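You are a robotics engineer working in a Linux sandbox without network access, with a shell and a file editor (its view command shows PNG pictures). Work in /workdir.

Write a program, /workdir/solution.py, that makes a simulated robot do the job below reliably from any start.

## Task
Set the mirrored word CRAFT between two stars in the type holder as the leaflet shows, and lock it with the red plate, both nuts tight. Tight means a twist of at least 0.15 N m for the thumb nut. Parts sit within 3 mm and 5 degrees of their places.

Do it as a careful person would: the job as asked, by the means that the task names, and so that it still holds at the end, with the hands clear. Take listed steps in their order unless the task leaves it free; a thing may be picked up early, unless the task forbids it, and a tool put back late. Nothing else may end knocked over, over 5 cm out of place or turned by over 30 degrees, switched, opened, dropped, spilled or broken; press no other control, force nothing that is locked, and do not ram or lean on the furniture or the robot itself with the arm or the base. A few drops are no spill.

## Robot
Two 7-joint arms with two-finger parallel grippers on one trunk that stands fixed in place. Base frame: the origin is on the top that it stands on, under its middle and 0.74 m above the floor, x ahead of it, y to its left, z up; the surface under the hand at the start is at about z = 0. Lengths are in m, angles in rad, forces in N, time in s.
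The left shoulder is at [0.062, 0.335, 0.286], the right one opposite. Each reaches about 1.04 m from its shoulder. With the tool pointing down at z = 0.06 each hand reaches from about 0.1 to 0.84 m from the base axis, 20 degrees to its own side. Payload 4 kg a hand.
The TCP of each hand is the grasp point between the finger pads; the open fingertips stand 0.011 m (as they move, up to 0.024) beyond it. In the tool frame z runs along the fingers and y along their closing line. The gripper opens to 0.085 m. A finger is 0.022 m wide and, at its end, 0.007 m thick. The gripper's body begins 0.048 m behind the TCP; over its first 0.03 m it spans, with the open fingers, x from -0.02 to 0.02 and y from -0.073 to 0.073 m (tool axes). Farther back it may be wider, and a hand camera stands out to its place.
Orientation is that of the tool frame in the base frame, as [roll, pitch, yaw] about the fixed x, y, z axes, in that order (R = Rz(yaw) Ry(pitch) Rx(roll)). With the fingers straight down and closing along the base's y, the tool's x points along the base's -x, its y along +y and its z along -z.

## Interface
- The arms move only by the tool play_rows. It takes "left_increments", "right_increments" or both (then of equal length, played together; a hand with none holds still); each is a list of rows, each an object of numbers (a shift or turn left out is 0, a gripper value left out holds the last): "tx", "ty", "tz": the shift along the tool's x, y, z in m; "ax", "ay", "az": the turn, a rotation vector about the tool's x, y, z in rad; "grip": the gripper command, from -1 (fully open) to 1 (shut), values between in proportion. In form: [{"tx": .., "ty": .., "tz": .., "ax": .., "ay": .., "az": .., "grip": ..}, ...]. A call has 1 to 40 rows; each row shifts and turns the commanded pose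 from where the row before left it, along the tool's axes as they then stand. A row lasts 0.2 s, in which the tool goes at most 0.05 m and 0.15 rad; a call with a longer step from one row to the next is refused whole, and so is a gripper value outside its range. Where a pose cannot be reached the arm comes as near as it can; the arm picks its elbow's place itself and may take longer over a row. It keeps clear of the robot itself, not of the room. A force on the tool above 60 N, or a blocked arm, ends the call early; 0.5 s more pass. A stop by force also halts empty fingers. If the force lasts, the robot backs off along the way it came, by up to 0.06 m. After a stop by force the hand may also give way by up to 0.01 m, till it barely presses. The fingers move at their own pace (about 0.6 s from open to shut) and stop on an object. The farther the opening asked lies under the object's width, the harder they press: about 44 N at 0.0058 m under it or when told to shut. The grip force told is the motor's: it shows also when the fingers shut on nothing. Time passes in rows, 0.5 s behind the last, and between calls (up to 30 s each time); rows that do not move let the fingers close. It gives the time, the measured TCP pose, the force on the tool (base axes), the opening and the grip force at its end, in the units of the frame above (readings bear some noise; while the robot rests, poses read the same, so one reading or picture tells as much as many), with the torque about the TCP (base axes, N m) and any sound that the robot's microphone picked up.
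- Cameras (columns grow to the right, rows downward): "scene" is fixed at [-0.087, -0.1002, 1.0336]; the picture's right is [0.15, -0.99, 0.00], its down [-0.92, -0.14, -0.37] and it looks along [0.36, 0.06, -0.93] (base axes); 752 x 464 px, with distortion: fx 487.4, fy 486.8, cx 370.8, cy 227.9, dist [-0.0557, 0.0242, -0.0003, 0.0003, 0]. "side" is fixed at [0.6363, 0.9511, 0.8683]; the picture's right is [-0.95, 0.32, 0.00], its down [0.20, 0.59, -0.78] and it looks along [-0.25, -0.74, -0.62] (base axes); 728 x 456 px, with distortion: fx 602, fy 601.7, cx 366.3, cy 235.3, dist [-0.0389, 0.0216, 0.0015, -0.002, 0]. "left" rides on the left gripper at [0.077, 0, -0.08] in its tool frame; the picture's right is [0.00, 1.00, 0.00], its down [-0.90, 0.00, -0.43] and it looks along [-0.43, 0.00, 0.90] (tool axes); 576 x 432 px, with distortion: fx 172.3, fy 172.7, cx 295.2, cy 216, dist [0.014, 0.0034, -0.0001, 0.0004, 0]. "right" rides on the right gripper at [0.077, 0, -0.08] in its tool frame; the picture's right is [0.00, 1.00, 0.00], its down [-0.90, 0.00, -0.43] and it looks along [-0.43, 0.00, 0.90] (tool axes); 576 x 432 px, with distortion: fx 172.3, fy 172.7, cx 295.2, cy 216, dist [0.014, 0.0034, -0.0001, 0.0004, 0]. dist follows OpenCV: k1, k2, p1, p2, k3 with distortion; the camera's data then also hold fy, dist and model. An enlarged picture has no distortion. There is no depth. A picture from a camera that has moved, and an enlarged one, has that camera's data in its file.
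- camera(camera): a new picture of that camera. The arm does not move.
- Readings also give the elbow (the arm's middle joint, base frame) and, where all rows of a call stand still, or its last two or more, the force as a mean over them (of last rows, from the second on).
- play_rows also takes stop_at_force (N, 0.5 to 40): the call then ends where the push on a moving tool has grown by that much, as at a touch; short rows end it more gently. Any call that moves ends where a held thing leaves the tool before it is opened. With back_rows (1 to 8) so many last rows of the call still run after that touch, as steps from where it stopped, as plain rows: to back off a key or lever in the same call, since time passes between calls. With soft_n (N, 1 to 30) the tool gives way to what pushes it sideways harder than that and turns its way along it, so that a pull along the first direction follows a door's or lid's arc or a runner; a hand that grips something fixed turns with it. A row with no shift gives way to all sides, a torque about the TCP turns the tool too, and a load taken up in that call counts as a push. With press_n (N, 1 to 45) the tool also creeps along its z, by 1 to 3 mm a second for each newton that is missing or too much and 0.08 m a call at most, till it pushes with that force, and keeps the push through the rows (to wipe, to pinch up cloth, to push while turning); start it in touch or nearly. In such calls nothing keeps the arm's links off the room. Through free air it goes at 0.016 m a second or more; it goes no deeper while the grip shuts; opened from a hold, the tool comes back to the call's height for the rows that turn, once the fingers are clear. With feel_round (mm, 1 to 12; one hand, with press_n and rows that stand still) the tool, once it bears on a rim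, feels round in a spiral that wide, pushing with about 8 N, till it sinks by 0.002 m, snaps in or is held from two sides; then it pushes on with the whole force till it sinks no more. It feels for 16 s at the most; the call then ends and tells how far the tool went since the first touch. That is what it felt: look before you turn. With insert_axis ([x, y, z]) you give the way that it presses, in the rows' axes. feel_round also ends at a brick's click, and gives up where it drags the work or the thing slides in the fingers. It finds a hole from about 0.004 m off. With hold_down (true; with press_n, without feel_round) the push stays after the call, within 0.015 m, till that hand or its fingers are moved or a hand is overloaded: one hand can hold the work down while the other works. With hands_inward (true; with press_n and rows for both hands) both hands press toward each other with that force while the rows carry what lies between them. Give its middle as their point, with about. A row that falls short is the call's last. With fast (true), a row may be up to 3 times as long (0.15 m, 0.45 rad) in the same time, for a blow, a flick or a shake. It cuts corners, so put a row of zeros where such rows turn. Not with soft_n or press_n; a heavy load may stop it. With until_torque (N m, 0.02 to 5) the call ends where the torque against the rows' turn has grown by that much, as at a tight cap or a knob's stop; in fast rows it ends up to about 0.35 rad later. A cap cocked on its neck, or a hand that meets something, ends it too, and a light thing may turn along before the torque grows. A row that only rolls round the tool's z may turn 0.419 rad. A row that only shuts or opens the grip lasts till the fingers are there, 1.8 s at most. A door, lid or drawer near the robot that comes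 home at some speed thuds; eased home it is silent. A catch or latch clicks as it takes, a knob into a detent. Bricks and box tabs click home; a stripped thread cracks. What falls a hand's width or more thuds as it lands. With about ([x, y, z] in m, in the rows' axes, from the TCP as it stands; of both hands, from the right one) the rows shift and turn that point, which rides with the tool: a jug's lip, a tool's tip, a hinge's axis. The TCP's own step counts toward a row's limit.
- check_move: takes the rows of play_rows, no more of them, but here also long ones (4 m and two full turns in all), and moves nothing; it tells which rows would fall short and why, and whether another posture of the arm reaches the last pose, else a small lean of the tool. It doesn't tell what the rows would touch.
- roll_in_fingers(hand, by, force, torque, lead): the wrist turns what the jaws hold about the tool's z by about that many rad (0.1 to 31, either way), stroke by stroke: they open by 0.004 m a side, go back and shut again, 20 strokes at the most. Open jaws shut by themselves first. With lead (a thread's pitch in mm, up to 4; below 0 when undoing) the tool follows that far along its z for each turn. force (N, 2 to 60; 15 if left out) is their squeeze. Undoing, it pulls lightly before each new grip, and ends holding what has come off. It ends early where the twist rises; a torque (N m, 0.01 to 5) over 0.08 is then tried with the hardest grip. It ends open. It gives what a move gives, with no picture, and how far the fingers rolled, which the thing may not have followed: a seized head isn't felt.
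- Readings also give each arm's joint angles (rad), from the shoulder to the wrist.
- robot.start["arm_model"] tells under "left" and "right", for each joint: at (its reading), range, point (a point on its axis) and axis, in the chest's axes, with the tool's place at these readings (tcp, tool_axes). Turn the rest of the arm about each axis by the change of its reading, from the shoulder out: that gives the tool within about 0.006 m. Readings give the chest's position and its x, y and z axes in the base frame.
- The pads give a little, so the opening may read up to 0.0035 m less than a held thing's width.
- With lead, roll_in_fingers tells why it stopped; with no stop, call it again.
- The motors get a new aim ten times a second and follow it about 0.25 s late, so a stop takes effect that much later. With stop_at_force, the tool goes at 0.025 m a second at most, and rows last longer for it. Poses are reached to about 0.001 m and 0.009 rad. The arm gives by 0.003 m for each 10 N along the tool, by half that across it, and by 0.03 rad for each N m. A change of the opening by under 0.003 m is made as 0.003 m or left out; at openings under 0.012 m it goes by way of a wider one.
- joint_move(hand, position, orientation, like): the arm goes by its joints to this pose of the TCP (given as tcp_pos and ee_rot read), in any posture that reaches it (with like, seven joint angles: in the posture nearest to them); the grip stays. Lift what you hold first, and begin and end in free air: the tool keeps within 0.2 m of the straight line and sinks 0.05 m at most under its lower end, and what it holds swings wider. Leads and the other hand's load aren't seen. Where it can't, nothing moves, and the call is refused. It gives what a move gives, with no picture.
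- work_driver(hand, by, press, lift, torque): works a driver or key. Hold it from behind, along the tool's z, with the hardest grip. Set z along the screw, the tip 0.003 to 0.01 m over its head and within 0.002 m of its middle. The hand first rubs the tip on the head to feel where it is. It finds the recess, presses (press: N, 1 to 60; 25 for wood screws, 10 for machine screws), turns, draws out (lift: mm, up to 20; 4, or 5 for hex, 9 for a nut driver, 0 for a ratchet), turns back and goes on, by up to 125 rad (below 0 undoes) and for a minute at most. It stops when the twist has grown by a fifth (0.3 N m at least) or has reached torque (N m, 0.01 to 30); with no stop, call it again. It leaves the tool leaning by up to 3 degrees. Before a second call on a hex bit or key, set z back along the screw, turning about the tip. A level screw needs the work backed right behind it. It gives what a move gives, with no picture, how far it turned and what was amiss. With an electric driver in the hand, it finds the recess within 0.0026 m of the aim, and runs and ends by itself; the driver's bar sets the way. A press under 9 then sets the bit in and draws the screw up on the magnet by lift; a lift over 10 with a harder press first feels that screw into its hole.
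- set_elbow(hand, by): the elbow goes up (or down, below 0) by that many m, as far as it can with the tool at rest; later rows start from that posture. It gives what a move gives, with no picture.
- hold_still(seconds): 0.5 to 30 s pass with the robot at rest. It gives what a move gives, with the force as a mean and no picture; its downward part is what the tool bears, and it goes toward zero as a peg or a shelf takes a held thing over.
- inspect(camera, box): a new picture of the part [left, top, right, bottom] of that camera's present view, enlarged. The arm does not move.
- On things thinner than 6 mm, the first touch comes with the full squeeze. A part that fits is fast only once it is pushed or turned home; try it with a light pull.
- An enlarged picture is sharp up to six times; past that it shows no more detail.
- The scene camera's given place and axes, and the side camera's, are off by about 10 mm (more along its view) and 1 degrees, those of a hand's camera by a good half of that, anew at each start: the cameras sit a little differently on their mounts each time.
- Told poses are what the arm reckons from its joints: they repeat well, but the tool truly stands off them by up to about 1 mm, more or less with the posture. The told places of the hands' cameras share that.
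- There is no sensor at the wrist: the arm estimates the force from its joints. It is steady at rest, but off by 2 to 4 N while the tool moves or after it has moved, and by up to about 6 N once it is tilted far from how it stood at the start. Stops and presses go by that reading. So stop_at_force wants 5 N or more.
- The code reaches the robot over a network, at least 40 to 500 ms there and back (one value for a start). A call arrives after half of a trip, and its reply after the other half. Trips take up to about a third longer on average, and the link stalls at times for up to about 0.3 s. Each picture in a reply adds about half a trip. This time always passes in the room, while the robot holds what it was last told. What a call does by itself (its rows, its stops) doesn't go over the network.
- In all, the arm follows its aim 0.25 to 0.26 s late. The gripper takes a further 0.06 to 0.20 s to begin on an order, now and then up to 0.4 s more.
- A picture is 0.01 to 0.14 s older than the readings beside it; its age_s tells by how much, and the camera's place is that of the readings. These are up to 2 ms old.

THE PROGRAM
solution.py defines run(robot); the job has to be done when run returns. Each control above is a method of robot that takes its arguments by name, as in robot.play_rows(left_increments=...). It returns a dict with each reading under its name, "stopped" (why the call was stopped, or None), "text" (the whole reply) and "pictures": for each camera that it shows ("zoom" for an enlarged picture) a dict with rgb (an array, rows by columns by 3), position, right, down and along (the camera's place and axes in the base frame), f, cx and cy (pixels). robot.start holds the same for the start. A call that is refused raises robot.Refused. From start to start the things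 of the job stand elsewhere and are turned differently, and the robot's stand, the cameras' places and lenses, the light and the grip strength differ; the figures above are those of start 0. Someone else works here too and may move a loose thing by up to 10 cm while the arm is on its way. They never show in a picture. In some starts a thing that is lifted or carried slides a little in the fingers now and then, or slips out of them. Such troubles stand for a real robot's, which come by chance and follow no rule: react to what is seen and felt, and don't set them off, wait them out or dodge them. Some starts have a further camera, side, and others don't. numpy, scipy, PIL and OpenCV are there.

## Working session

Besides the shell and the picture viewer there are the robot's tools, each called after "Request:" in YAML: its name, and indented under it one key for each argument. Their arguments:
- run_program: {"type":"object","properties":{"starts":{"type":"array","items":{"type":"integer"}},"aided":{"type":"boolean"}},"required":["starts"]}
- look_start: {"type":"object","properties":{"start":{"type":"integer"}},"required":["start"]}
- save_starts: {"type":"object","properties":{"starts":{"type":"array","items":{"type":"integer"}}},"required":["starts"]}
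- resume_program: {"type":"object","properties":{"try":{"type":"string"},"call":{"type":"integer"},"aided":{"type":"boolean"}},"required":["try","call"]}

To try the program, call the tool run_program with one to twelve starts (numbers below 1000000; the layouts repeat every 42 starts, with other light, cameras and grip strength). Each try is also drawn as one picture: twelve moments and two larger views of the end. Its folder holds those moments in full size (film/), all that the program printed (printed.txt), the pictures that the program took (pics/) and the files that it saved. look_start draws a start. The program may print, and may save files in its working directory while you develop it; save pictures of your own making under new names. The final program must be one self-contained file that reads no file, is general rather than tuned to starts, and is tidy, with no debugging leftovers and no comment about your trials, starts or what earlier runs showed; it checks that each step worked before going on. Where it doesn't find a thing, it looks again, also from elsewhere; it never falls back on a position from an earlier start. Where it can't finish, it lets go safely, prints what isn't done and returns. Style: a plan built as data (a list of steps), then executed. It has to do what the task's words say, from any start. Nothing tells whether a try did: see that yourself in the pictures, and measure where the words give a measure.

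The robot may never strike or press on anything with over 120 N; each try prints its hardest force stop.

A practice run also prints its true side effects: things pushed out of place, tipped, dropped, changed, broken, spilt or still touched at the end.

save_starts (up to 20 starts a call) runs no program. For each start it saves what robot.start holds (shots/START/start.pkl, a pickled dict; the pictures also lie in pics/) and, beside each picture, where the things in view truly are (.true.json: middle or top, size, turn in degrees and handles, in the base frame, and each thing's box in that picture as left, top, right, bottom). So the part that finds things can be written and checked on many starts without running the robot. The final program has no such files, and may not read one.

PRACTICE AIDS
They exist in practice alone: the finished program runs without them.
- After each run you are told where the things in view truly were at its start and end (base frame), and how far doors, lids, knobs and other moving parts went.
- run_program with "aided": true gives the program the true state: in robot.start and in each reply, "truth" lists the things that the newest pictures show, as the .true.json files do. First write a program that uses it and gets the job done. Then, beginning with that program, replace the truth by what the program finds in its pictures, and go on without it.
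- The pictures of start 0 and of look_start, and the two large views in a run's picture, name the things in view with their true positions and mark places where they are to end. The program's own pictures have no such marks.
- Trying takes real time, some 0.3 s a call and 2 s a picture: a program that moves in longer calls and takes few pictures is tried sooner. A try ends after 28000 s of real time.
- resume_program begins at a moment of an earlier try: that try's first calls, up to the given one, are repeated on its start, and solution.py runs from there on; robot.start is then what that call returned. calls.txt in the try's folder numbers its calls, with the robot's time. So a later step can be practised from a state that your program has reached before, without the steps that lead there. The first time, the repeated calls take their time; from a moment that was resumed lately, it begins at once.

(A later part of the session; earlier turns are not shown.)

View /workdir/runs/024_start3/film.png

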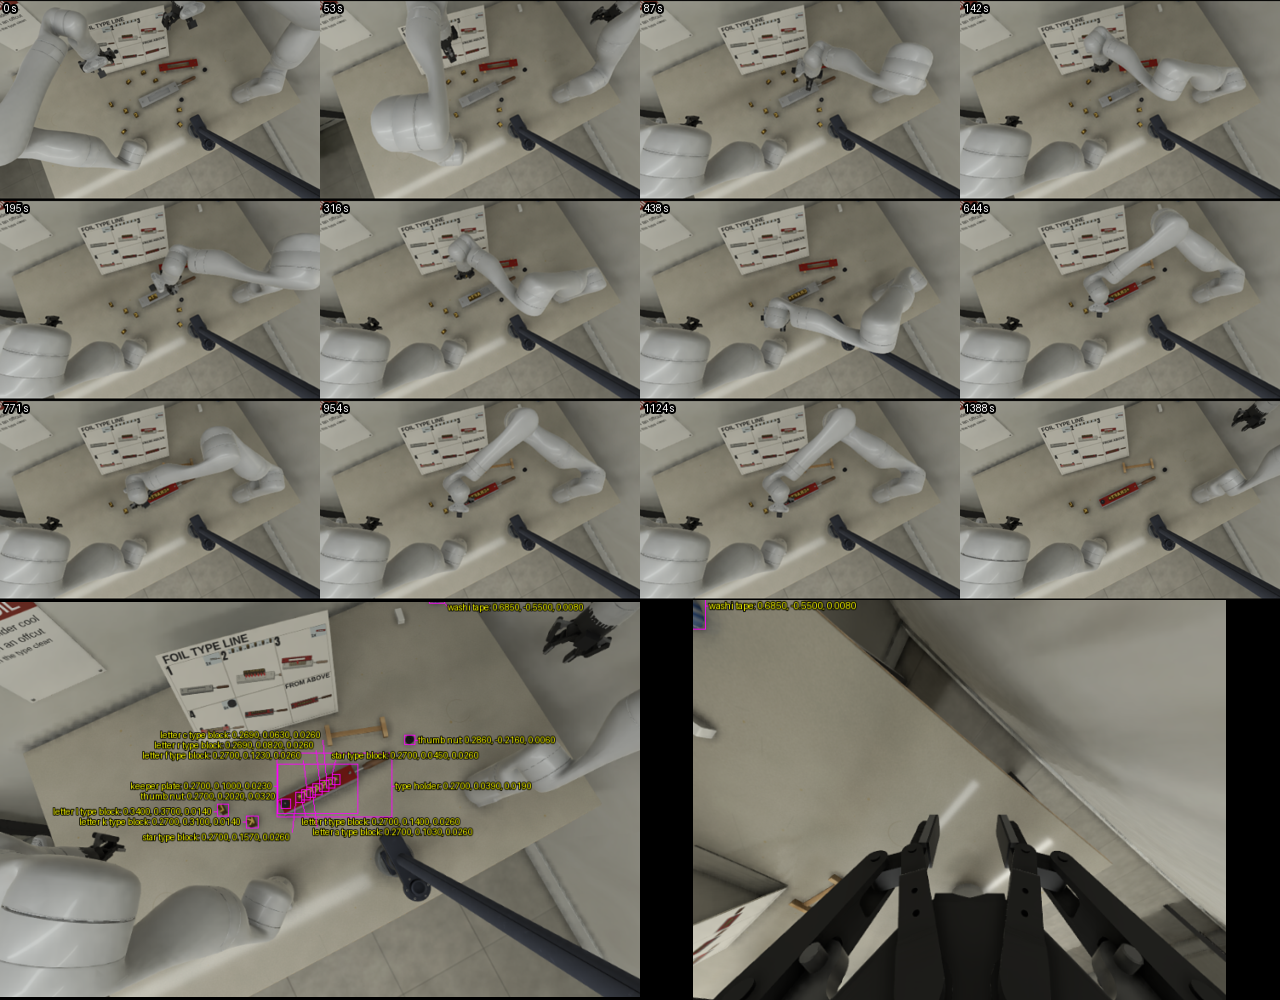

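```bash
cd /workdir/dev && wc -l p*.py hook.py && cat p0_models.py && cat p2_arm.py
```

```text
  262 p0_models.py
  226 p1_vision.py
  277 p2_arm.py
  360 p3_cell.py
  448 p4_job.py
    8 pm.py
  100 hook.py
 1681 total
"""Set the mirrored word CRAFT between two stars in the type holder and lock it with plate and nuts.

The job is the list of steps in PLAN at the end of this file.  Things are found by matching their
look in the pictures, and are then measured by fitting their edges in enlarged hand-camera pictures.
Poses are 4 x 4 matrices in the base frame; lengths are in m, except in the models, which are in mm.
"""
from copy import copy
from dataclasses import dataclass, field, replace
from itertools import islice, product
from operator import itemgetter

import cv2
import numpy as np
from scipy.spatial.transform import Rotation

MM = 0.001
WORD = "*CRAFT*"
first = itemgetter(0)


# ---------------------------------------------------------------- poses

def shift(x=0.0, y=0.0, z=0.0):
    pose = np.eye(4)
    pose[:3, 3] = x, y, z
    return pose


def turn(x=0.0, y=0.0, z=0.0):
    pose = np.eye(4)
    pose[:3, :3] = Rotation.from_rotvec([x, y, z]).as_matrix()
    return pose


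def nudge(step):
    """The pose given by three shifts and a rotation vector."""
    return shift(*step[:3]) @ turn(*step[3:6])


def step_between(a, b):
    """The shifts and the rotation vector, in a's axes, that lead from a to b."""
    change = inverse(a) @ b
    return np.r_[change[:3, 3], Rotation.from_matrix(change[:3, :3]).as_rotvec()]


def inverse(pose):
    return np.linalg.inv(pose)


def carry(pose, points):
    return np.asarray(points) @ pose[:3, :3].T + pose[:3, 3]


def heading(pose):
    """The turn of a pose about the vertical, read from its y axis, which a tilt leaves level."""
    return np.arctan2(-pose[0, 1], pose[1, 1])


def upright(pose, z):
    """The pose laid flat at height z."""
    return shift(pose[0, 3], pose[1, 3], z) @ turn(z=heading(pose))


def apart(a, b):
    """The level distance between two poses."""
    return np.hypot(*(a[:2, 3] - b[:2, 3]))


def near(a, b, length, angle):
    step = step_between(a, b)
    return np.linalg.norm(step[:3]) < length and np.linalg.norm(step[3:]) < angle


def wrap(angle):
    return (angle + np.pi) % (2 * np.pi) - np.pi


# ---------------------------------------------------------------- what the things are like (mm)

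TABLE, BROWN, GOLD, RED = (186, 176, 154), (90, 64, 22), (215, 180, 85), (145, 35, 27)
STEEL, SHADE, WOOD, BLACK = (168, 165, 158), (135, 133, 128), (128, 92, 68), (36, 36, 38)
LIGHTNESS, REDNESS, YELLOWNESS = np.array([(0.33, 0.34, 0.33), (2, -2, 0), (1, 1, -2)])     # of log R, G and B
PLAIN = (LIGHTNESS, REDNESS, YELLOWNESS)
GREYISH = (0.05 * LIGHTNESS, 0.1 * REDNESS, YELLOWNESS)     # steel is as light as its glare, but never yellow
GILT = (0.5 * LIGHTNESS, 0.2 * REDNESS, LIGHTNESS + 0.7 * YELLOWNESS)      # gold stands out from brown and table
ALWAYS, FACING, AVERTED = 0, 1, -1      # when an edge shows, by how the face under it is turned to the camera

GLYPHS = {      # outlines as they stand mirrored on the blocks, holes after the outer line
    "*": [[(r * np.sin(k * np.pi / 5), r * np.cos(k * np.pi / 5)) for k, r in enumerate((6.63, 2.99) * 5)]],
    "C": [[(-1.23, 8.98), (-4.1, 7.97), (-6.16, 6.1), (-3.82, 3.5), (-2.29, 4.91), (-0.82, 5.4), (0.67, 5.24),
           (2.03, 4.44), (3.18, 2.95), (3.8, 1.03), (3.8, -1.03), (3.18, -2.95), (2.03, -4.44), (0.67, -5.24),
           (-0.82, -5.4), (-2.29, -4.91), (-3.82, -3.5), (-6.16, -6.1), (-4.1, -7.97), (-1.23, -8.98),
           (1.78, -8.66), (4.39, -7.14), (6.33, -4.65), (7.33, -1.6), (7.33, 1.6), (6.33, 4.65), (4.39, 7.14),
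           (1.78, 8.66)]],
    "R": [[(7.93, 9.11), (-0.92, 9.0), (-2.31, 8.83), (-3.62, 8.41), (-4.82, 7.72), (-5.86, 6.76), (-6.58, 5.62),
           (-7.0, 4.29), (-7.03, 2.86), (-6.64, 1.49), (-5.92, 0.33), (-4.85, -0.72), (-3.05, -1.69),
           (-7.87, -9.11), (-3.71, -9.11), (0.95, -1.97), (4.41, -1.97), (4.41, -9.11), (7.93, -9.11)],
          [(-3.5, 3.82), (-3.17, 4.45), (-2.55, 4.99), (-1.48, 5.45), (4.41, 5.45), (4.41, 1.55), (-1.47, 1.55),
           (-2.66, 2.07), (-3.21, 2.64), (-3.47, 3.14)]],
    "A": [[(-2.06, 9.08), (-9.39, -9.08), (-5.6, -9.08), (-4.1, -5.35), (4.1, -5.35), (5.6, -9.08), (9.39, -9.08),
           (2.06, 9.08)], [(0, 4.87), (2.7, -1.85), (-2.7, -1.85)]],
    "F": [[(-7.05, 9.03), (-7.05, 5.5), (3.34, 5.5), (3.34, 1.36), (-3.88, 1.36), (-3.88, -2.15), (3.34, -2.15),
           (3.34, -9.03), (6.85, -9.03), (6.85, 9.03)]],
    "T": [[(-7.6, 9.05), (-7.6, 5.5), (-1.78, 5.5), (-1.78, -9.05), (1.78, -9.05), (1.78, 5.5), (7.6, 5.5),
           (7.6, 9.05)]],
    "K": [[(-8.75, 9.08), (2.19, 0), (-8.75, -9.08), (-3.28, -9.08), (4.74, -2.4), (4.74, -9.08), (8.23, -9.08),
           (8.23, 9.08), (4.74, 9.08), (4.74, 2.4), (-3.28, 9.08)]],
    "L": [[(6.06, 9.05), (2.57, 9.05), (2.57, -5.49), (-6.1, -5.49), (-6.1, -9.05), (6.06, -9.05)]],
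}
BLOCK_WIDTH = {"*": 16, "C": 19, "R": 20, "A": 22, "F": 17, "T": 18, "K": 21, "L": 15}
BLOCK_BODY, BLOCK_FOOT, FOOT_TOP, BODY_TOP, GLYPH_TOP = 22, 30, 8, 26.7, 28
RELIEF = GLYPH_TOP - BODY_TOP
ROUNDING = 1.05         # the radius of a block's edges
SLOT_LENGTH, SLOT_WIDTH, SLOT_FLOOR, HOLDER_TOP = 132, 31.4, 12, 20
SLOT_ROOM = 130         # the length that the slot has below its mouth
STUD_X, STUD_TOP, THREAD_TOP, PITCH = 102, 38, 32, 1.0
PLATE_WIDTH, PLATE_THICK, REST_TOP, PLATE_TOP = 44, 6, 12, 26
NUT_WIDTH, NUT_HOLE, NUT_TOP = 24, 6.6, 12
LEAFLET_SLOPE = np.radians(60)


def rectangle(length, width, x=0, y=0):
    return np.array([(-1, -1), (1, -1), (1, 1), (-1, 1)]) * (length / 2, width / 2) + (x, y)


def circle(diameter, x=0, y=0, corners=20):
    angles = np.arange(corners) * 2 * np.pi / corners
    return np.c_[np.cos(angles), np.sin(angles)] * diameter / 2 + (x, y)


def stroke(start, end, width):
    start, end = np.array(start, float), np.array(end, float)
    side = (end - start)[::-1] * (-1, 1) * width / 2 / np.linalg.norm(end - start)
    return np.array([start - side, end - side, end + side, start + side])


def rim(corners, z, contrast=(0, 0, 0), shows=ALWAYS, piece=3.0, hole=False, radius=0.0, doubt=0.0):
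    """Cut an outline into pieces, a row each: middle, half span, outward normal, contrast, shows, radius, doubt.

    The contrast is the colour of the material less that of what lies beside it, or zero if that varies.
    A rounded edge is given by its axis and its radius.  The doubt is how far above or below z the edge
    may seem to lie, depending on how the face under it is lit.
    """
    corners = np.array(corners, float)
    following = np.roll(corners, -1, 0)
    clockwise = np.sum(corners[:, 0] * following[:, 1] - corners[:, 1] * following[:, 0]) < 0
    outward = -1 if clockwise != hole else 1
    contrast = np.array(contrast) / max(np.linalg.norm(contrast), 1)
    rows = []
    for a, b in zip(corners, following):
        length = np.linalg.norm(b - a)
        count = max(1, round(length / piece))
        normal = outward * np.array([b[1] - a[1], a[0] - b[0], 0]) / length
        for k in range(count):
            middle, span = a + (b - a) * (k + 0.5) / count, (b - a) * 0.35 / count
            rows.append([*np.r_[middle, z, span, 0] * MM, *normal, *contrast, shows, radius * MM, doubt * MM])
    return np.array(rows)


def moved(edges, pose):
    """Pieces of edge, given in the frame in which their thing has this pose."""
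    return np.c_[carry(pose, edges[:, :3]), edges[:, 3:6] @ pose[:3, :3].T, edges[:, 6:9] @ pose[:3, :3].T, edges[:, 9:]]


@dataclass
class Solid:
    """A box with rounded edges: the pose of its middle, the half sizes of its core, the radius round that."""
    pose: np.ndarray
    half: np.ndarray
    radius: float = 0.0

    def at(self, pose):
        return Solid(pose @ self.pose, self.half, self.radius)

    def corners(self):
        return carry(self.pose, np.array(list(product((-1, 1), repeat=3))) * (self.half + self.radius))

    def distance(self, points):
        beyond = np.abs((points - self.pose[:3, 3]) @ self.pose[:3, :3]) - self.half
        return np.linalg.norm(np.maximum(beyond, 0), axis=-1) + np.minimum(beyond.max(-1), 0) - self.radius


def cuboid(xs, ys, zs, radius=0):
    """The solid that spans these ranges (mm)."""
    low, high = np.array([xs, ys, zs], float).T * MM
    return Solid(shift(*(low + high) / 2), np.abs(high - low) / 2 - radius * MM, radius * MM)


@dataclass(eq=False)
class Model:
    """A kind of thing, in a frame at the middle of its underside."""
    name: str
    window: tuple           # middle x, height, length and width of the plane patch in which its look is given
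    paint: list             # layers of (outlines, colour) on the table's colour
    solids: list = field(default_factory=list)
    edges: np.ndarray = None
    repeat: float = 2 * np.pi       # the turn after which it looks the same again
    slope: float = 0.0
    mix: tuple = PLAIN              # the tones by which it is told


def block_model(glyph):
    width = BLOCK_WIDTH[glyph]
    dark = np.subtract(BROWN, TABLE)
    edges = [rim(line, GLYPH_TOP - doubt, np.subtract(GOLD, BROWN), shows, hole=k > 0, doubt=doubt)
             for k, line in enumerate(GLYPHS[glyph]) for shows, doubt in ((AVERTED, 0), (FACING, RELIEF / 2))]
    edges += [rim(rectangle(width - 2 * ROUNDING, depth - 2 * ROUNDING), z, dark, shows, 5, radius=ROUNDING)
              for depth, z, shows in ((BLOCK_BODY, BODY_TOP - ROUNDING, AVERTED), (BLOCK_FOOT, ROUNDING, FACING))]
    across = (-width / 2, width / 2)
    return Model(glyph, (0, GLYPH_TOP, width - 2, BLOCK_BODY - 2),
                 [([rectangle(width + 1, BLOCK_FOOT)], BROWN), (GLYPHS[glyph], GOLD)],
                 [cuboid(across, (-BLOCK_BODY / 2, BLOCK_BODY / 2), (0, GLYPH_TOP)),
                  cuboid(across, (-BLOCK_FOOT / 2, BLOCK_FOOT / 2), (0, FOOT_TOP))], np.vstack(edges), mix=GILT)


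BLOCKS = {glyph: block_model(glyph) for glyph in GLYPHS}
SPOT = Model(
    "small thing", (0, 18, 48, 48), [([circle(29)], BROWN), ([circle(14)], (140, 108, 48))],
    [cuboid((-15, 15), (-15, 15), (0, 30))], repeat=0)
HOLDER = Model(
    "holder", (60, HOLDER_TOP, 384, 84),
    [([rectangle(248, 68), rectangle(126, 30, 184)], (160, 153, 136)), ([rectangle(236, 56)], STEEL),
     ([rectangle(36, 6, 135)], STEEL), ([rectangle(SLOT_LENGTH, SLOT_WIDTH)], SHADE),
     ([rectangle(SLOT_LENGTH - 4, SLOT_WIDTH - 4)], STEEL), ([rectangle(92, 20, 193)], WOOD)],
    [cuboid((-118, 118), (-28, 28), (0, HOLDER_TOP)), cuboid((118, 241), (-11, 11), (0, 22)),
     *(cuboid((x - 3, x + 3), (-3, 3), (0, STUD_TOP)) for x in (-STUD_X, STUD_X))],
    np.vstack([rim(rectangle(235.6, 55.9), HOLDER_TOP, piece=8),
               rim(rectangle(SLOT_LENGTH, SLOT_WIDTH), HOLDER_TOP, (1, 1, 1), FACING, 8, hole=True)]),
    mix=GREYISH)
PLATE_LINES = [rectangle(232, PLATE_WIDTH), rectangle(SLOT_LENGTH, 23.5)]
PLATE = Model(
    "plate", (0, PLATE_THICK, 260, 72), [(PLATE_LINES, RED)],
    [cuboid((-116, 116), (-PLATE_WIDTH / 2, PLATE_WIDTH / 2), (0, PLATE_THICK))],
    np.vstack([rim(line, z, (1, -2, -1), shows, 8, hole=k > 0) for k, line in enumerate(PLATE_LINES)
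               for z, shows in ((PLATE_THICK, AVERTED), (0, FACING))]), repeat=np.pi)
REST = Model(
    "plate rest", (0, REST_TOP, 184, 64), [],
    [cuboid((-92, 92), (-10, 10), (0, REST_TOP)), *(cuboid((x - 7, x + 7), (-32, 32), (0, REST_TOP)) for x in (-85, 85))])
NUT = Model(
    "nut", (0, 6, 44, 44), [([circle(27)], BLACK)], [cuboid((-12, 12), (-12, 12), (0, NUT_TOP))],
    np.vstack([rim(circle(NUT_WIDTH), NUT_TOP, (-1, -1, -1), AVERTED, 4),
               rim(circle(NUT_WIDTH), 0, (-1, -1, -1), FACING, 4),
               rim(circle(NUT_HOLE, corners=10), NUT_TOP, (1, 1, 1), hole=True)]),
    repeat=0)
SMALL = (SPOT, NUT, *BLOCKS.values())
LEAFLET = Model(
    "leaflet", (0, 132, 412, 292),
    [([rectangle(430, 310)], (215, 210, 198)),
     ([stroke((-196, 134), (8, 134), 17), stroke((70, -22), (198, -22), 13), stroke((-38, 113), (64, 113), 10),
       stroke((-194, 46), (-113, 31), 21)], (140, 137, 128)),
     ([stroke((-49, 38), (50, 20), 23), stroke((75, 39), (157, 25), 16), stroke((165, 24), (197, 20), 8),
       stroke((-106, -106), (-75, -111), 8)], (172, 166, 150)),
     ([stroke((-195, -90), (-115, -104), 22)], (170, 135, 118)),
     ([stroke((77, 54), (156, 41), 14), stroke((-26, 38), (27, 32), 9)], (150, 70, 65)),
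     ([stroke((-60, -74), (20, -88), 20), stroke((73, -88), (155, -88), 19)], (95, 52, 44)),
     ([stroke((-105, 29), (-74, 25), 8), stroke((-26, 49), (28, 41), 13), stroke((29, -91), (60, -94), 8),
       stroke((163, -88), (197, -88), 8)], (80, 62, 44)),
     ([rectangle(9, 20, x, y) for x, y in ((-194, 105), (-58, 104), (76, 105), (-194, -26))], (85, 83, 78)),
     ([circle(24, -83, -27)], (52, 52, 50))],
    [Solid(shift(z=0.132) @ turn(x=LEAFLET_SLOPE), np.array([0.21, 0.153, 0.004])),
     cuboid((-210, 210), (-76, 117), (0, 10)), cuboid((-210, 210), (20, 90), (0, 160))], slope=LEAFLET_SLOPE)
WALL = cuboid((-2000, 2000), (190, 1000), (0, 2000))        # behind the leaflet, in the leaflet's frame


# ---------------------------------------------------------------- moving

DOWN = turn(x=np.pi)
UPPER_ARM, FOREARM, WRIST_TO_TCP = 0.4208, 0.3143, 0.3095
FULL_OPENING = 0.085
CAMERA = shift(0.077, 0, -0.0814) @ turn(y=np.radians(-25.5)) @ turn(z=np.pi / 2)      # in the tool frame
TRUNK = [cuboid((-48, 48), (-48, 48), (-50, 100), 45), cuboid((-100, 97), (-28, 28), (95, 122)),
         cuboid((-42, 2), (-20, 26), (0, 760), 20), cuboid((-130, 70), (-130, 130), (700, 900))]
TABLE_TOP = cuboid((-2000, 2000), (-2000, 2000), (-100, 0))


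class Setback(Exception):
    """Something did not go as planned; the step may be tried afresh."""


def tool_pose(x, y, z, yaw, lean=0.0):
    """The fingers pointing down, the camera's side heading along yaw and raised by lean."""
    return shift(x, y, z) @ turn(z=yaw) @ turn(y=-lean) @ DOWN


def raised(pose, by):
    return shift(z=by) @ pose


def fingertip(opening):
    """How far the fingertips stand beyond the TCP."""
    return np.sqrt(0.0573 ** 2 - (opening / 2 - 0.0054) ** 2) - 0.0331


def rod(start, end, radius):
    along = end - start
    pose = shift(*(start + end) / 2)
    pose[:3, :3] = Rotation.align_vectors([along], [(0, 0, 1)])[0].as_matrix()
    return Solid(pose, np.array([0, 0, np.linalg.norm(along) / 2]), radius)


def gripper_solids(opening):
    """The parts of the gripper that its own camera sees, in the tool frame."""
    inner, tip = opening / 2 / MM, fingertip(opening) / MM
    solids = [cuboid((-22, 22), (-40, 40), (-85, -55))]
    for side in (-1, 1):
        solids += [cuboid((-12, 12), (side * inner, side * (inner + 16)), (tip - 42, tip + 1)),
                   cuboid((-21, 21), (side * min(inner, 10 + inner / 2), side * (inner + 36)), (-85, tip - 37))]
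    return solids


def hand_balls(opening):
    """Balls (x, y, z, radius) that cover fingers, gripper, camera and wrist, in the tool frame."""
    inner, tip = opening / 2 / MM, fingertip(opening) / MM
    balls = [(0, 0, -80, 44), (0, 0, -120, 44), (77, 0, -85, 27), (-45, 0, -95, 24), (55, 0, -135, 40),
             (0, 0, -170, 46), (0, 0, -215, 46), (0, 0, -260, 46), (0, 0, -310, 56)]
    for side in (-1, 1):
        balls += [(x, side * (inner + 4), tip - 4, 4.5) for x in (-7, 0, 7)]
        balls += [(0, side * (inner + 7), tip - 22, 12), (0, side * (inner + 12), tip - 52, 22)]
    return np.array(balls) * MM


def load_balls(solid):
    """Balls that cover a solid, in rows along its length."""
    radius = solid.half.min()
    ranges = [np.linspace(radius - half, half - radius, int(np.ceil(half / 0.012))) for half in solid.half]
    centres = carry(solid.pose, list(product(*ranges)))
    return np.c_[centres, np.full(len(centres), radius)]


class Arm:
    """One arm with its gripper and camera.

    Ways are planned in postures: the wrist's distance and bearing from the shoulder, the height of
    the TCP, the tool's turn from that bearing, and its lean.
    """

    def __init__(self, cell, side):
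        self.cell, self.side = cell, side
        self.outward = 1 if side == "left" else -1
        self.shoulder = np.array([0.06, 0.33 * self.outward, 0.286])
        self.column = rod(self.shoulder * (1, 1, 0), self.shoulder, 0.05)
        self.correction = np.eye(4)     # from the told pose of the camera to its true one
        self.calibrated = False
        self.aim = self.pose            # the commanded pose, which the tool follows in coarse steps
        self.load = None                # the thing in the fingers
        self.hold = None                # its pose in the tool frame
        self.mishaps = []               # poses that it failed to get to

    def reading(self, name):
        return self.cell.readings[f"{self.side}_{name}"]

    @property
    def pose(self):
        pose = shift(*self.reading("tcp_pos"))
        pose[:3, :3] = Rotation.from_euler("xyz", self.reading("ee_rot")).as_matrix()
        return pose

    @property
    def opening(self):
        return self.reading("grip_width")

    def solids(self, posture=None):
        """The arm as it stands, or would stand in a posture."""
        pose, elbow = self.pose, np.array(self.reading("elbow"))
        if posture is not None:
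            (pose,), (elbow,), _ = self.chain(posture[None])
        wrist, palm, eye = carry(pose, [(0, 0, -WRIST_TO_TCP), (0, 0, -0.05), (0.065, 0, -0.1)])
        return [self.column, rod(self.shoulder, elbow, 0.06), rod(elbow, wrist, 0.055), rod(wrist, palm, 0.05),
                rod(palm, eye, 0.045), cuboid((-22, 22), (-75, 75), (-80, 24)).at(pose)]

    # -- reckoning

    def posture(self, pose):
        out = carry(pose, (0, 0, -WRIST_TO_TCP))[:2] - self.shoulder[:2]
        bearing = np.arctan2(out[1], out[0])
        return np.array([np.hypot(*out), bearing, pose[2, 3], wrap(heading(pose @ DOWN) - bearing),
                         np.arctan2(pose[2, 0], -pose[2, 2])])

    def chain(self, postures):
        """Tool poses, elbows and wrists for rows of postures, with the elbow up."""
        radius, bearing, height, spin, lean = postures.T
        poses = np.tile(np.eye(4), (len(postures), 1, 1))
        poses[:, :3, :3] = Rotation.from_euler("ZY", np.c_[bearing + spin, -lean]).as_matrix() @ DOWN[:3, :3]
        out, up = np.c_[np.cos(bearing), np.sin(bearing), 0 * bearing], np.array([0, 0, 1])
        rise = height + WRIST_TO_TCP * np.cos(lean) - self.shoulder[2]
        wrists = self.shoulder + out * radius[:, None] + up * rise[:, None]
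        poses[:, :3, 3] = wrists + WRIST_TO_TCP * poses[:, :3, 2]
        span = np.hypot(radius, rise)
        bend = (UPPER_ARM ** 2 + span ** 2 - FOREARM ** 2) / (2 * UPPER_ARM * span)
        slope = (np.arctan2(rise, radius) + np.arccos(np.clip(bend, -1, 1)))[:, None]
        return poses, self.shoulder + UPPER_ARM * (out * np.cos(slope) + up * np.sin(slope)), wrists

    def pose_at(self, posture):
        return self.chain(np.array([posture]))[0][0]

    def slack(self, postures, solids, balls):
        """For each posture: what is left of the arm's limits, and its distance from each solid."""
        poses, elbows, wrists = self.chain(postures)
        span = np.linalg.norm(wrists - self.shoulder, axis=1)
        forearm = np.einsum("nij,ni->nj", poses[:, :3, :3], wrists - elbows) / FOREARM     # in the tool frame
        roll = wrap(np.arctan2(forearm[:, 1], -forearm[:, 0] + 1e-9) - np.pi + postures[:, 3]) - postures[:, 3]
        elbow_out = ((elbows - self.shoulder) * (wrists - self.shoulder))[:, :2].sum(1) / postures[:, 0]
        limits = np.c_[span - 0.255, 0.727 - span, forearm[:, 2] + 0.37, (0.98 - forearm[:, 2]) * 0.5,
                       (2.75 - np.abs(roll)) * 0.1, (2.6 - np.abs(postures[:, 1])) * 0.1, elbow_out - 0.06]
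        hand = np.einsum("nij,bj->nbi", poses[:, :3, :3], balls[:, :3]) + poses[:, None, :3, 3]
        links = [elbows + share * (end - elbows) for end in (wrists, self.shoulder) for share in (0.15, 0.4, 0.65)]
        centres, radii = np.hstack([hand, np.stack(links, 1)]), np.r_[balls[:, 3], [0.05] * len(links)]
        return limits, np.array([(solid.distance(centres) - radii).min(1) for solid in solids]).T

    def balls(self, opening, load=None, hold=None):
        carried = [load_balls(load.model.solids[0].at(hold))] if load else []
        return np.vstack([hand_balls(opening), *carried])

    def strain(self, poses, obstacles, balls):
        """How awkward the worst of these poses is for the arm; infinite if one is out of the question."""
        solids, berths = zip(*obstacles)
        limits, gaps = self.slack(np.array([self.posture(pose) for pose in poses]), solids, balls)
        room = (gaps / berths).min()
        failures = sum(any(near(mishap, pose, 0.03, 0.2) for pose in poses) for mishap in self.mishaps)
        if limits.min() < 0 or room < 0.25 or failures > 1:
            return np.inf
        return 2 * max(0, 1 - room) + np.maximum(0, 1 - limits.min(0) / 0.06).sum() + 3 * failures

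    def failure(self, goal, what):
        """The setback to raise when a goal is not got to; such poses are shunned from then on."""
        self.mishaps.append(goal)
        return Setback(f"the {self.side} arm {what}")

    def ways(self, goal):
        """Free ways to the goal, the shortest first, each as finely spaced postures."""
        start, end = self.posture(self.pose), self.posture(goal)
        roll = self.reading("joint angles")[6] * self.outward
        start[3] = wrap(start[3] + roll) - roll
        solids, berths = zip(*self.cell.obstacles(self), (TABLE_TOP, 0.02))
        balls = self.balls(self.opening, self.load, self.hold)
        wanted = np.r_[np.zeros(7), berths]
        allowed = np.minimum(wanted, np.hstack(self.slack(np.array([start, end]), solids, balls)).min(0)) - 0.001
        low, high = np.minimum(start, end), np.maximum(start, end)
        low, high = low - (0.15, 0.4, 0, 0.8, 0.1), high + (0.15, 0.4, 0.3, 0.8, 0.1)
        random = np.random.default_rng(0)
        routes = [np.array([start, *random.uniform(low, high, (stops, 5)), end]) for stops in [0] + [1, 2] * 400]
        lengths = [np.linalg.norm(np.diff(route, axis=0) * (1, 0.5, 2, 0.12, 0.3), axis=1) for route in routes]
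        for route, legs in sorted(zip(routes, lengths), key=lambda pair: pair[1].sum()):
            way = np.vstack([np.linspace(a, b, int(leg / 0.012) + 2) for a, b, leg in zip(route, route[1:], legs)])
            if (np.hstack(self.slack(way, solids, balls)) >= allowed).all():
                yield way

    # -- moving

    def rows(self, poses):
        """The rows that lead through the poses."""
        steps = (step_between(a, b) for a, b in zip([self.aim, *poses], poses))
        return [dict(zip(("tx", "ty", "tz", "ax", "ay", "az"), map(float, step))) for step in steps]

    def call(self, control, aim=None, **arguments):
        """Use a control of the robot that is to end at the aim, and notice if the load has gone."""
        try:
            reply = getattr(self.cell.robot, control)(**arguments)
        except self.cell.robot.Refused as refusal:
            raise Setback(f"the robot refused {control}: {refusal}") from refusal
        self.cell.readings.update(reply)
        miss = np.ones(6) if aim is None or reply["stopped"] else step_between(aim, self.pose)
        self.aim = aim @ nudge(0.3 * miss) if (np.abs(miss) < (0.004,) * 3 + (0.03,) * 3).all() else self.pose
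        if self.load:
            self.load.pose = self.pose @ self.hold
            if self.opening < 0.008:
                lost, self.load = self.load, None
                self.cell.forget(lost)
                raise Setback(f"the {lost.model.name} slipped out of the fingers")
        return reply

    def play(self, poses, **options):
        """Go through poses that are a row apart; tells whether that was stopped."""
        parts = (poses[k:k + 40] for k in range(0, len(poses), 40))
        return any(self.call("play_rows", part[-1], **{f"{self.side}_increments": self.rows(part)}, **options)["stopped"]
                   for part in parts)

    def paced(self, way, goal):
        """Poses along a way, a row apart."""
        poses = self.chain(way)[0]
        shifts = np.linalg.norm(np.diff(poses[:, :3, 3], axis=0), axis=1)
        turns = np.hypot(np.diff(way[:, 1] + way[:, 3]), np.diff(way[:, 4]))
        effort = np.r_[0, np.cumsum(np.maximum(shifts / (0.022 if self.load else 0.045), turns / 0.125) + 1e-6)]
        marks = np.linspace(0, effort[-1], int(effort[-1]) + 2)[1:-1]
        postures = np.array([np.interp(marks, effort, column) for column in way.T]).T
        return [*(self.chain(postures)[0] if len(marks) else []), goal]

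    def travel(self, goal):
        """Go to the goal through free air."""
        for way in islice(self.ways(goal), 4):
            poses = self.paced(way, goal)
            sample = poses[::-max(2, len(poses) // 39 + 1)][::-1]
            reply = self.cell.robot.check_move(**{f"{self.side}_increments": self.rows(sample)})
            if "fall short" not in reply["text"]:
                if self.play(poses) or not near(self.pose, goal, 0.01, 0.06):
                    raise self.failure(goal, "did not get where it was sent")
                return
        raise self.failure(goal, "finds no free way")

    def straight(self, goal, pace=0.015, **options):
        """Go to the goal in a straight line, pace m a row; tells whether it was stopped."""
        start, step = self.aim, step_between(self.aim, goal)
        count = int(max(np.linalg.norm(step[:3]) / pace, np.linalg.norm(step[3:]) / 0.1)) + 1
        stopped = self.play([start @ nudge(step * (k + 1) / count) for k in range(count)], **options)
        if not stopped and not near(self.pose, goal, 0.005, 0.06):
            raise self.failure(goal, "falls short")
        return stopped

    def settle(self, goal, tolerance):
        """Close in on the goal till it is met within the tolerances for the six parts of a step."""
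        for _ in range(4):
            if (np.abs(step_between(self.pose, goal)) < tolerance).all():
                return
            self.straight(goal)

    def grip(self, opening):
        command = float(np.clip(1 - 2 * opening / FULL_OPENING, -1, 1))
        self.call("play_rows", self.aim, **{f"{self.side}_increments": [{"grip": command}]})

    # -- looking

    def look(self, points=None, past_load=True):
        """A view from the hand, enlarged on the points if any are given; None if they are out of its sight."""
        if points is None:
            picture = self.cell.robot.camera(camera=self.side)["pictures"][self.side]
        else:
            lens = View(self.cell.robot.start["pictures"][self.side])
            size = np.array(lens.rgb.shape[1::-1])
            pixels = lens.pixels(points, self.pose @ CAMERA @ self.correction)
            low, high = np.clip(pixels.min(0), 0, size), np.clip(pixels.max(0), 0, size)
            if (high - low).min() < 2:
                return None
            box = np.ceil(size * max(1 / 6, *(high - low) / size))
            corner = np.clip(np.round((low + high - box) / 2), 0, size - box)
            picture = self.cell.robot.inspect(camera=self.side, box=[int(n) for n in (*corner, *corner + box)])
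            picture = picture["pictures"]["zoom"]
        view = View(picture, self.correction).without(self.load.solids() if self.load and past_load else [])
        return view.without(replace(solid, radius=0.001 if self.calibrated else 0.003).at(view.told @ inverse(CAMERA))
                            for solid in gripper_solids(self.opening))
```

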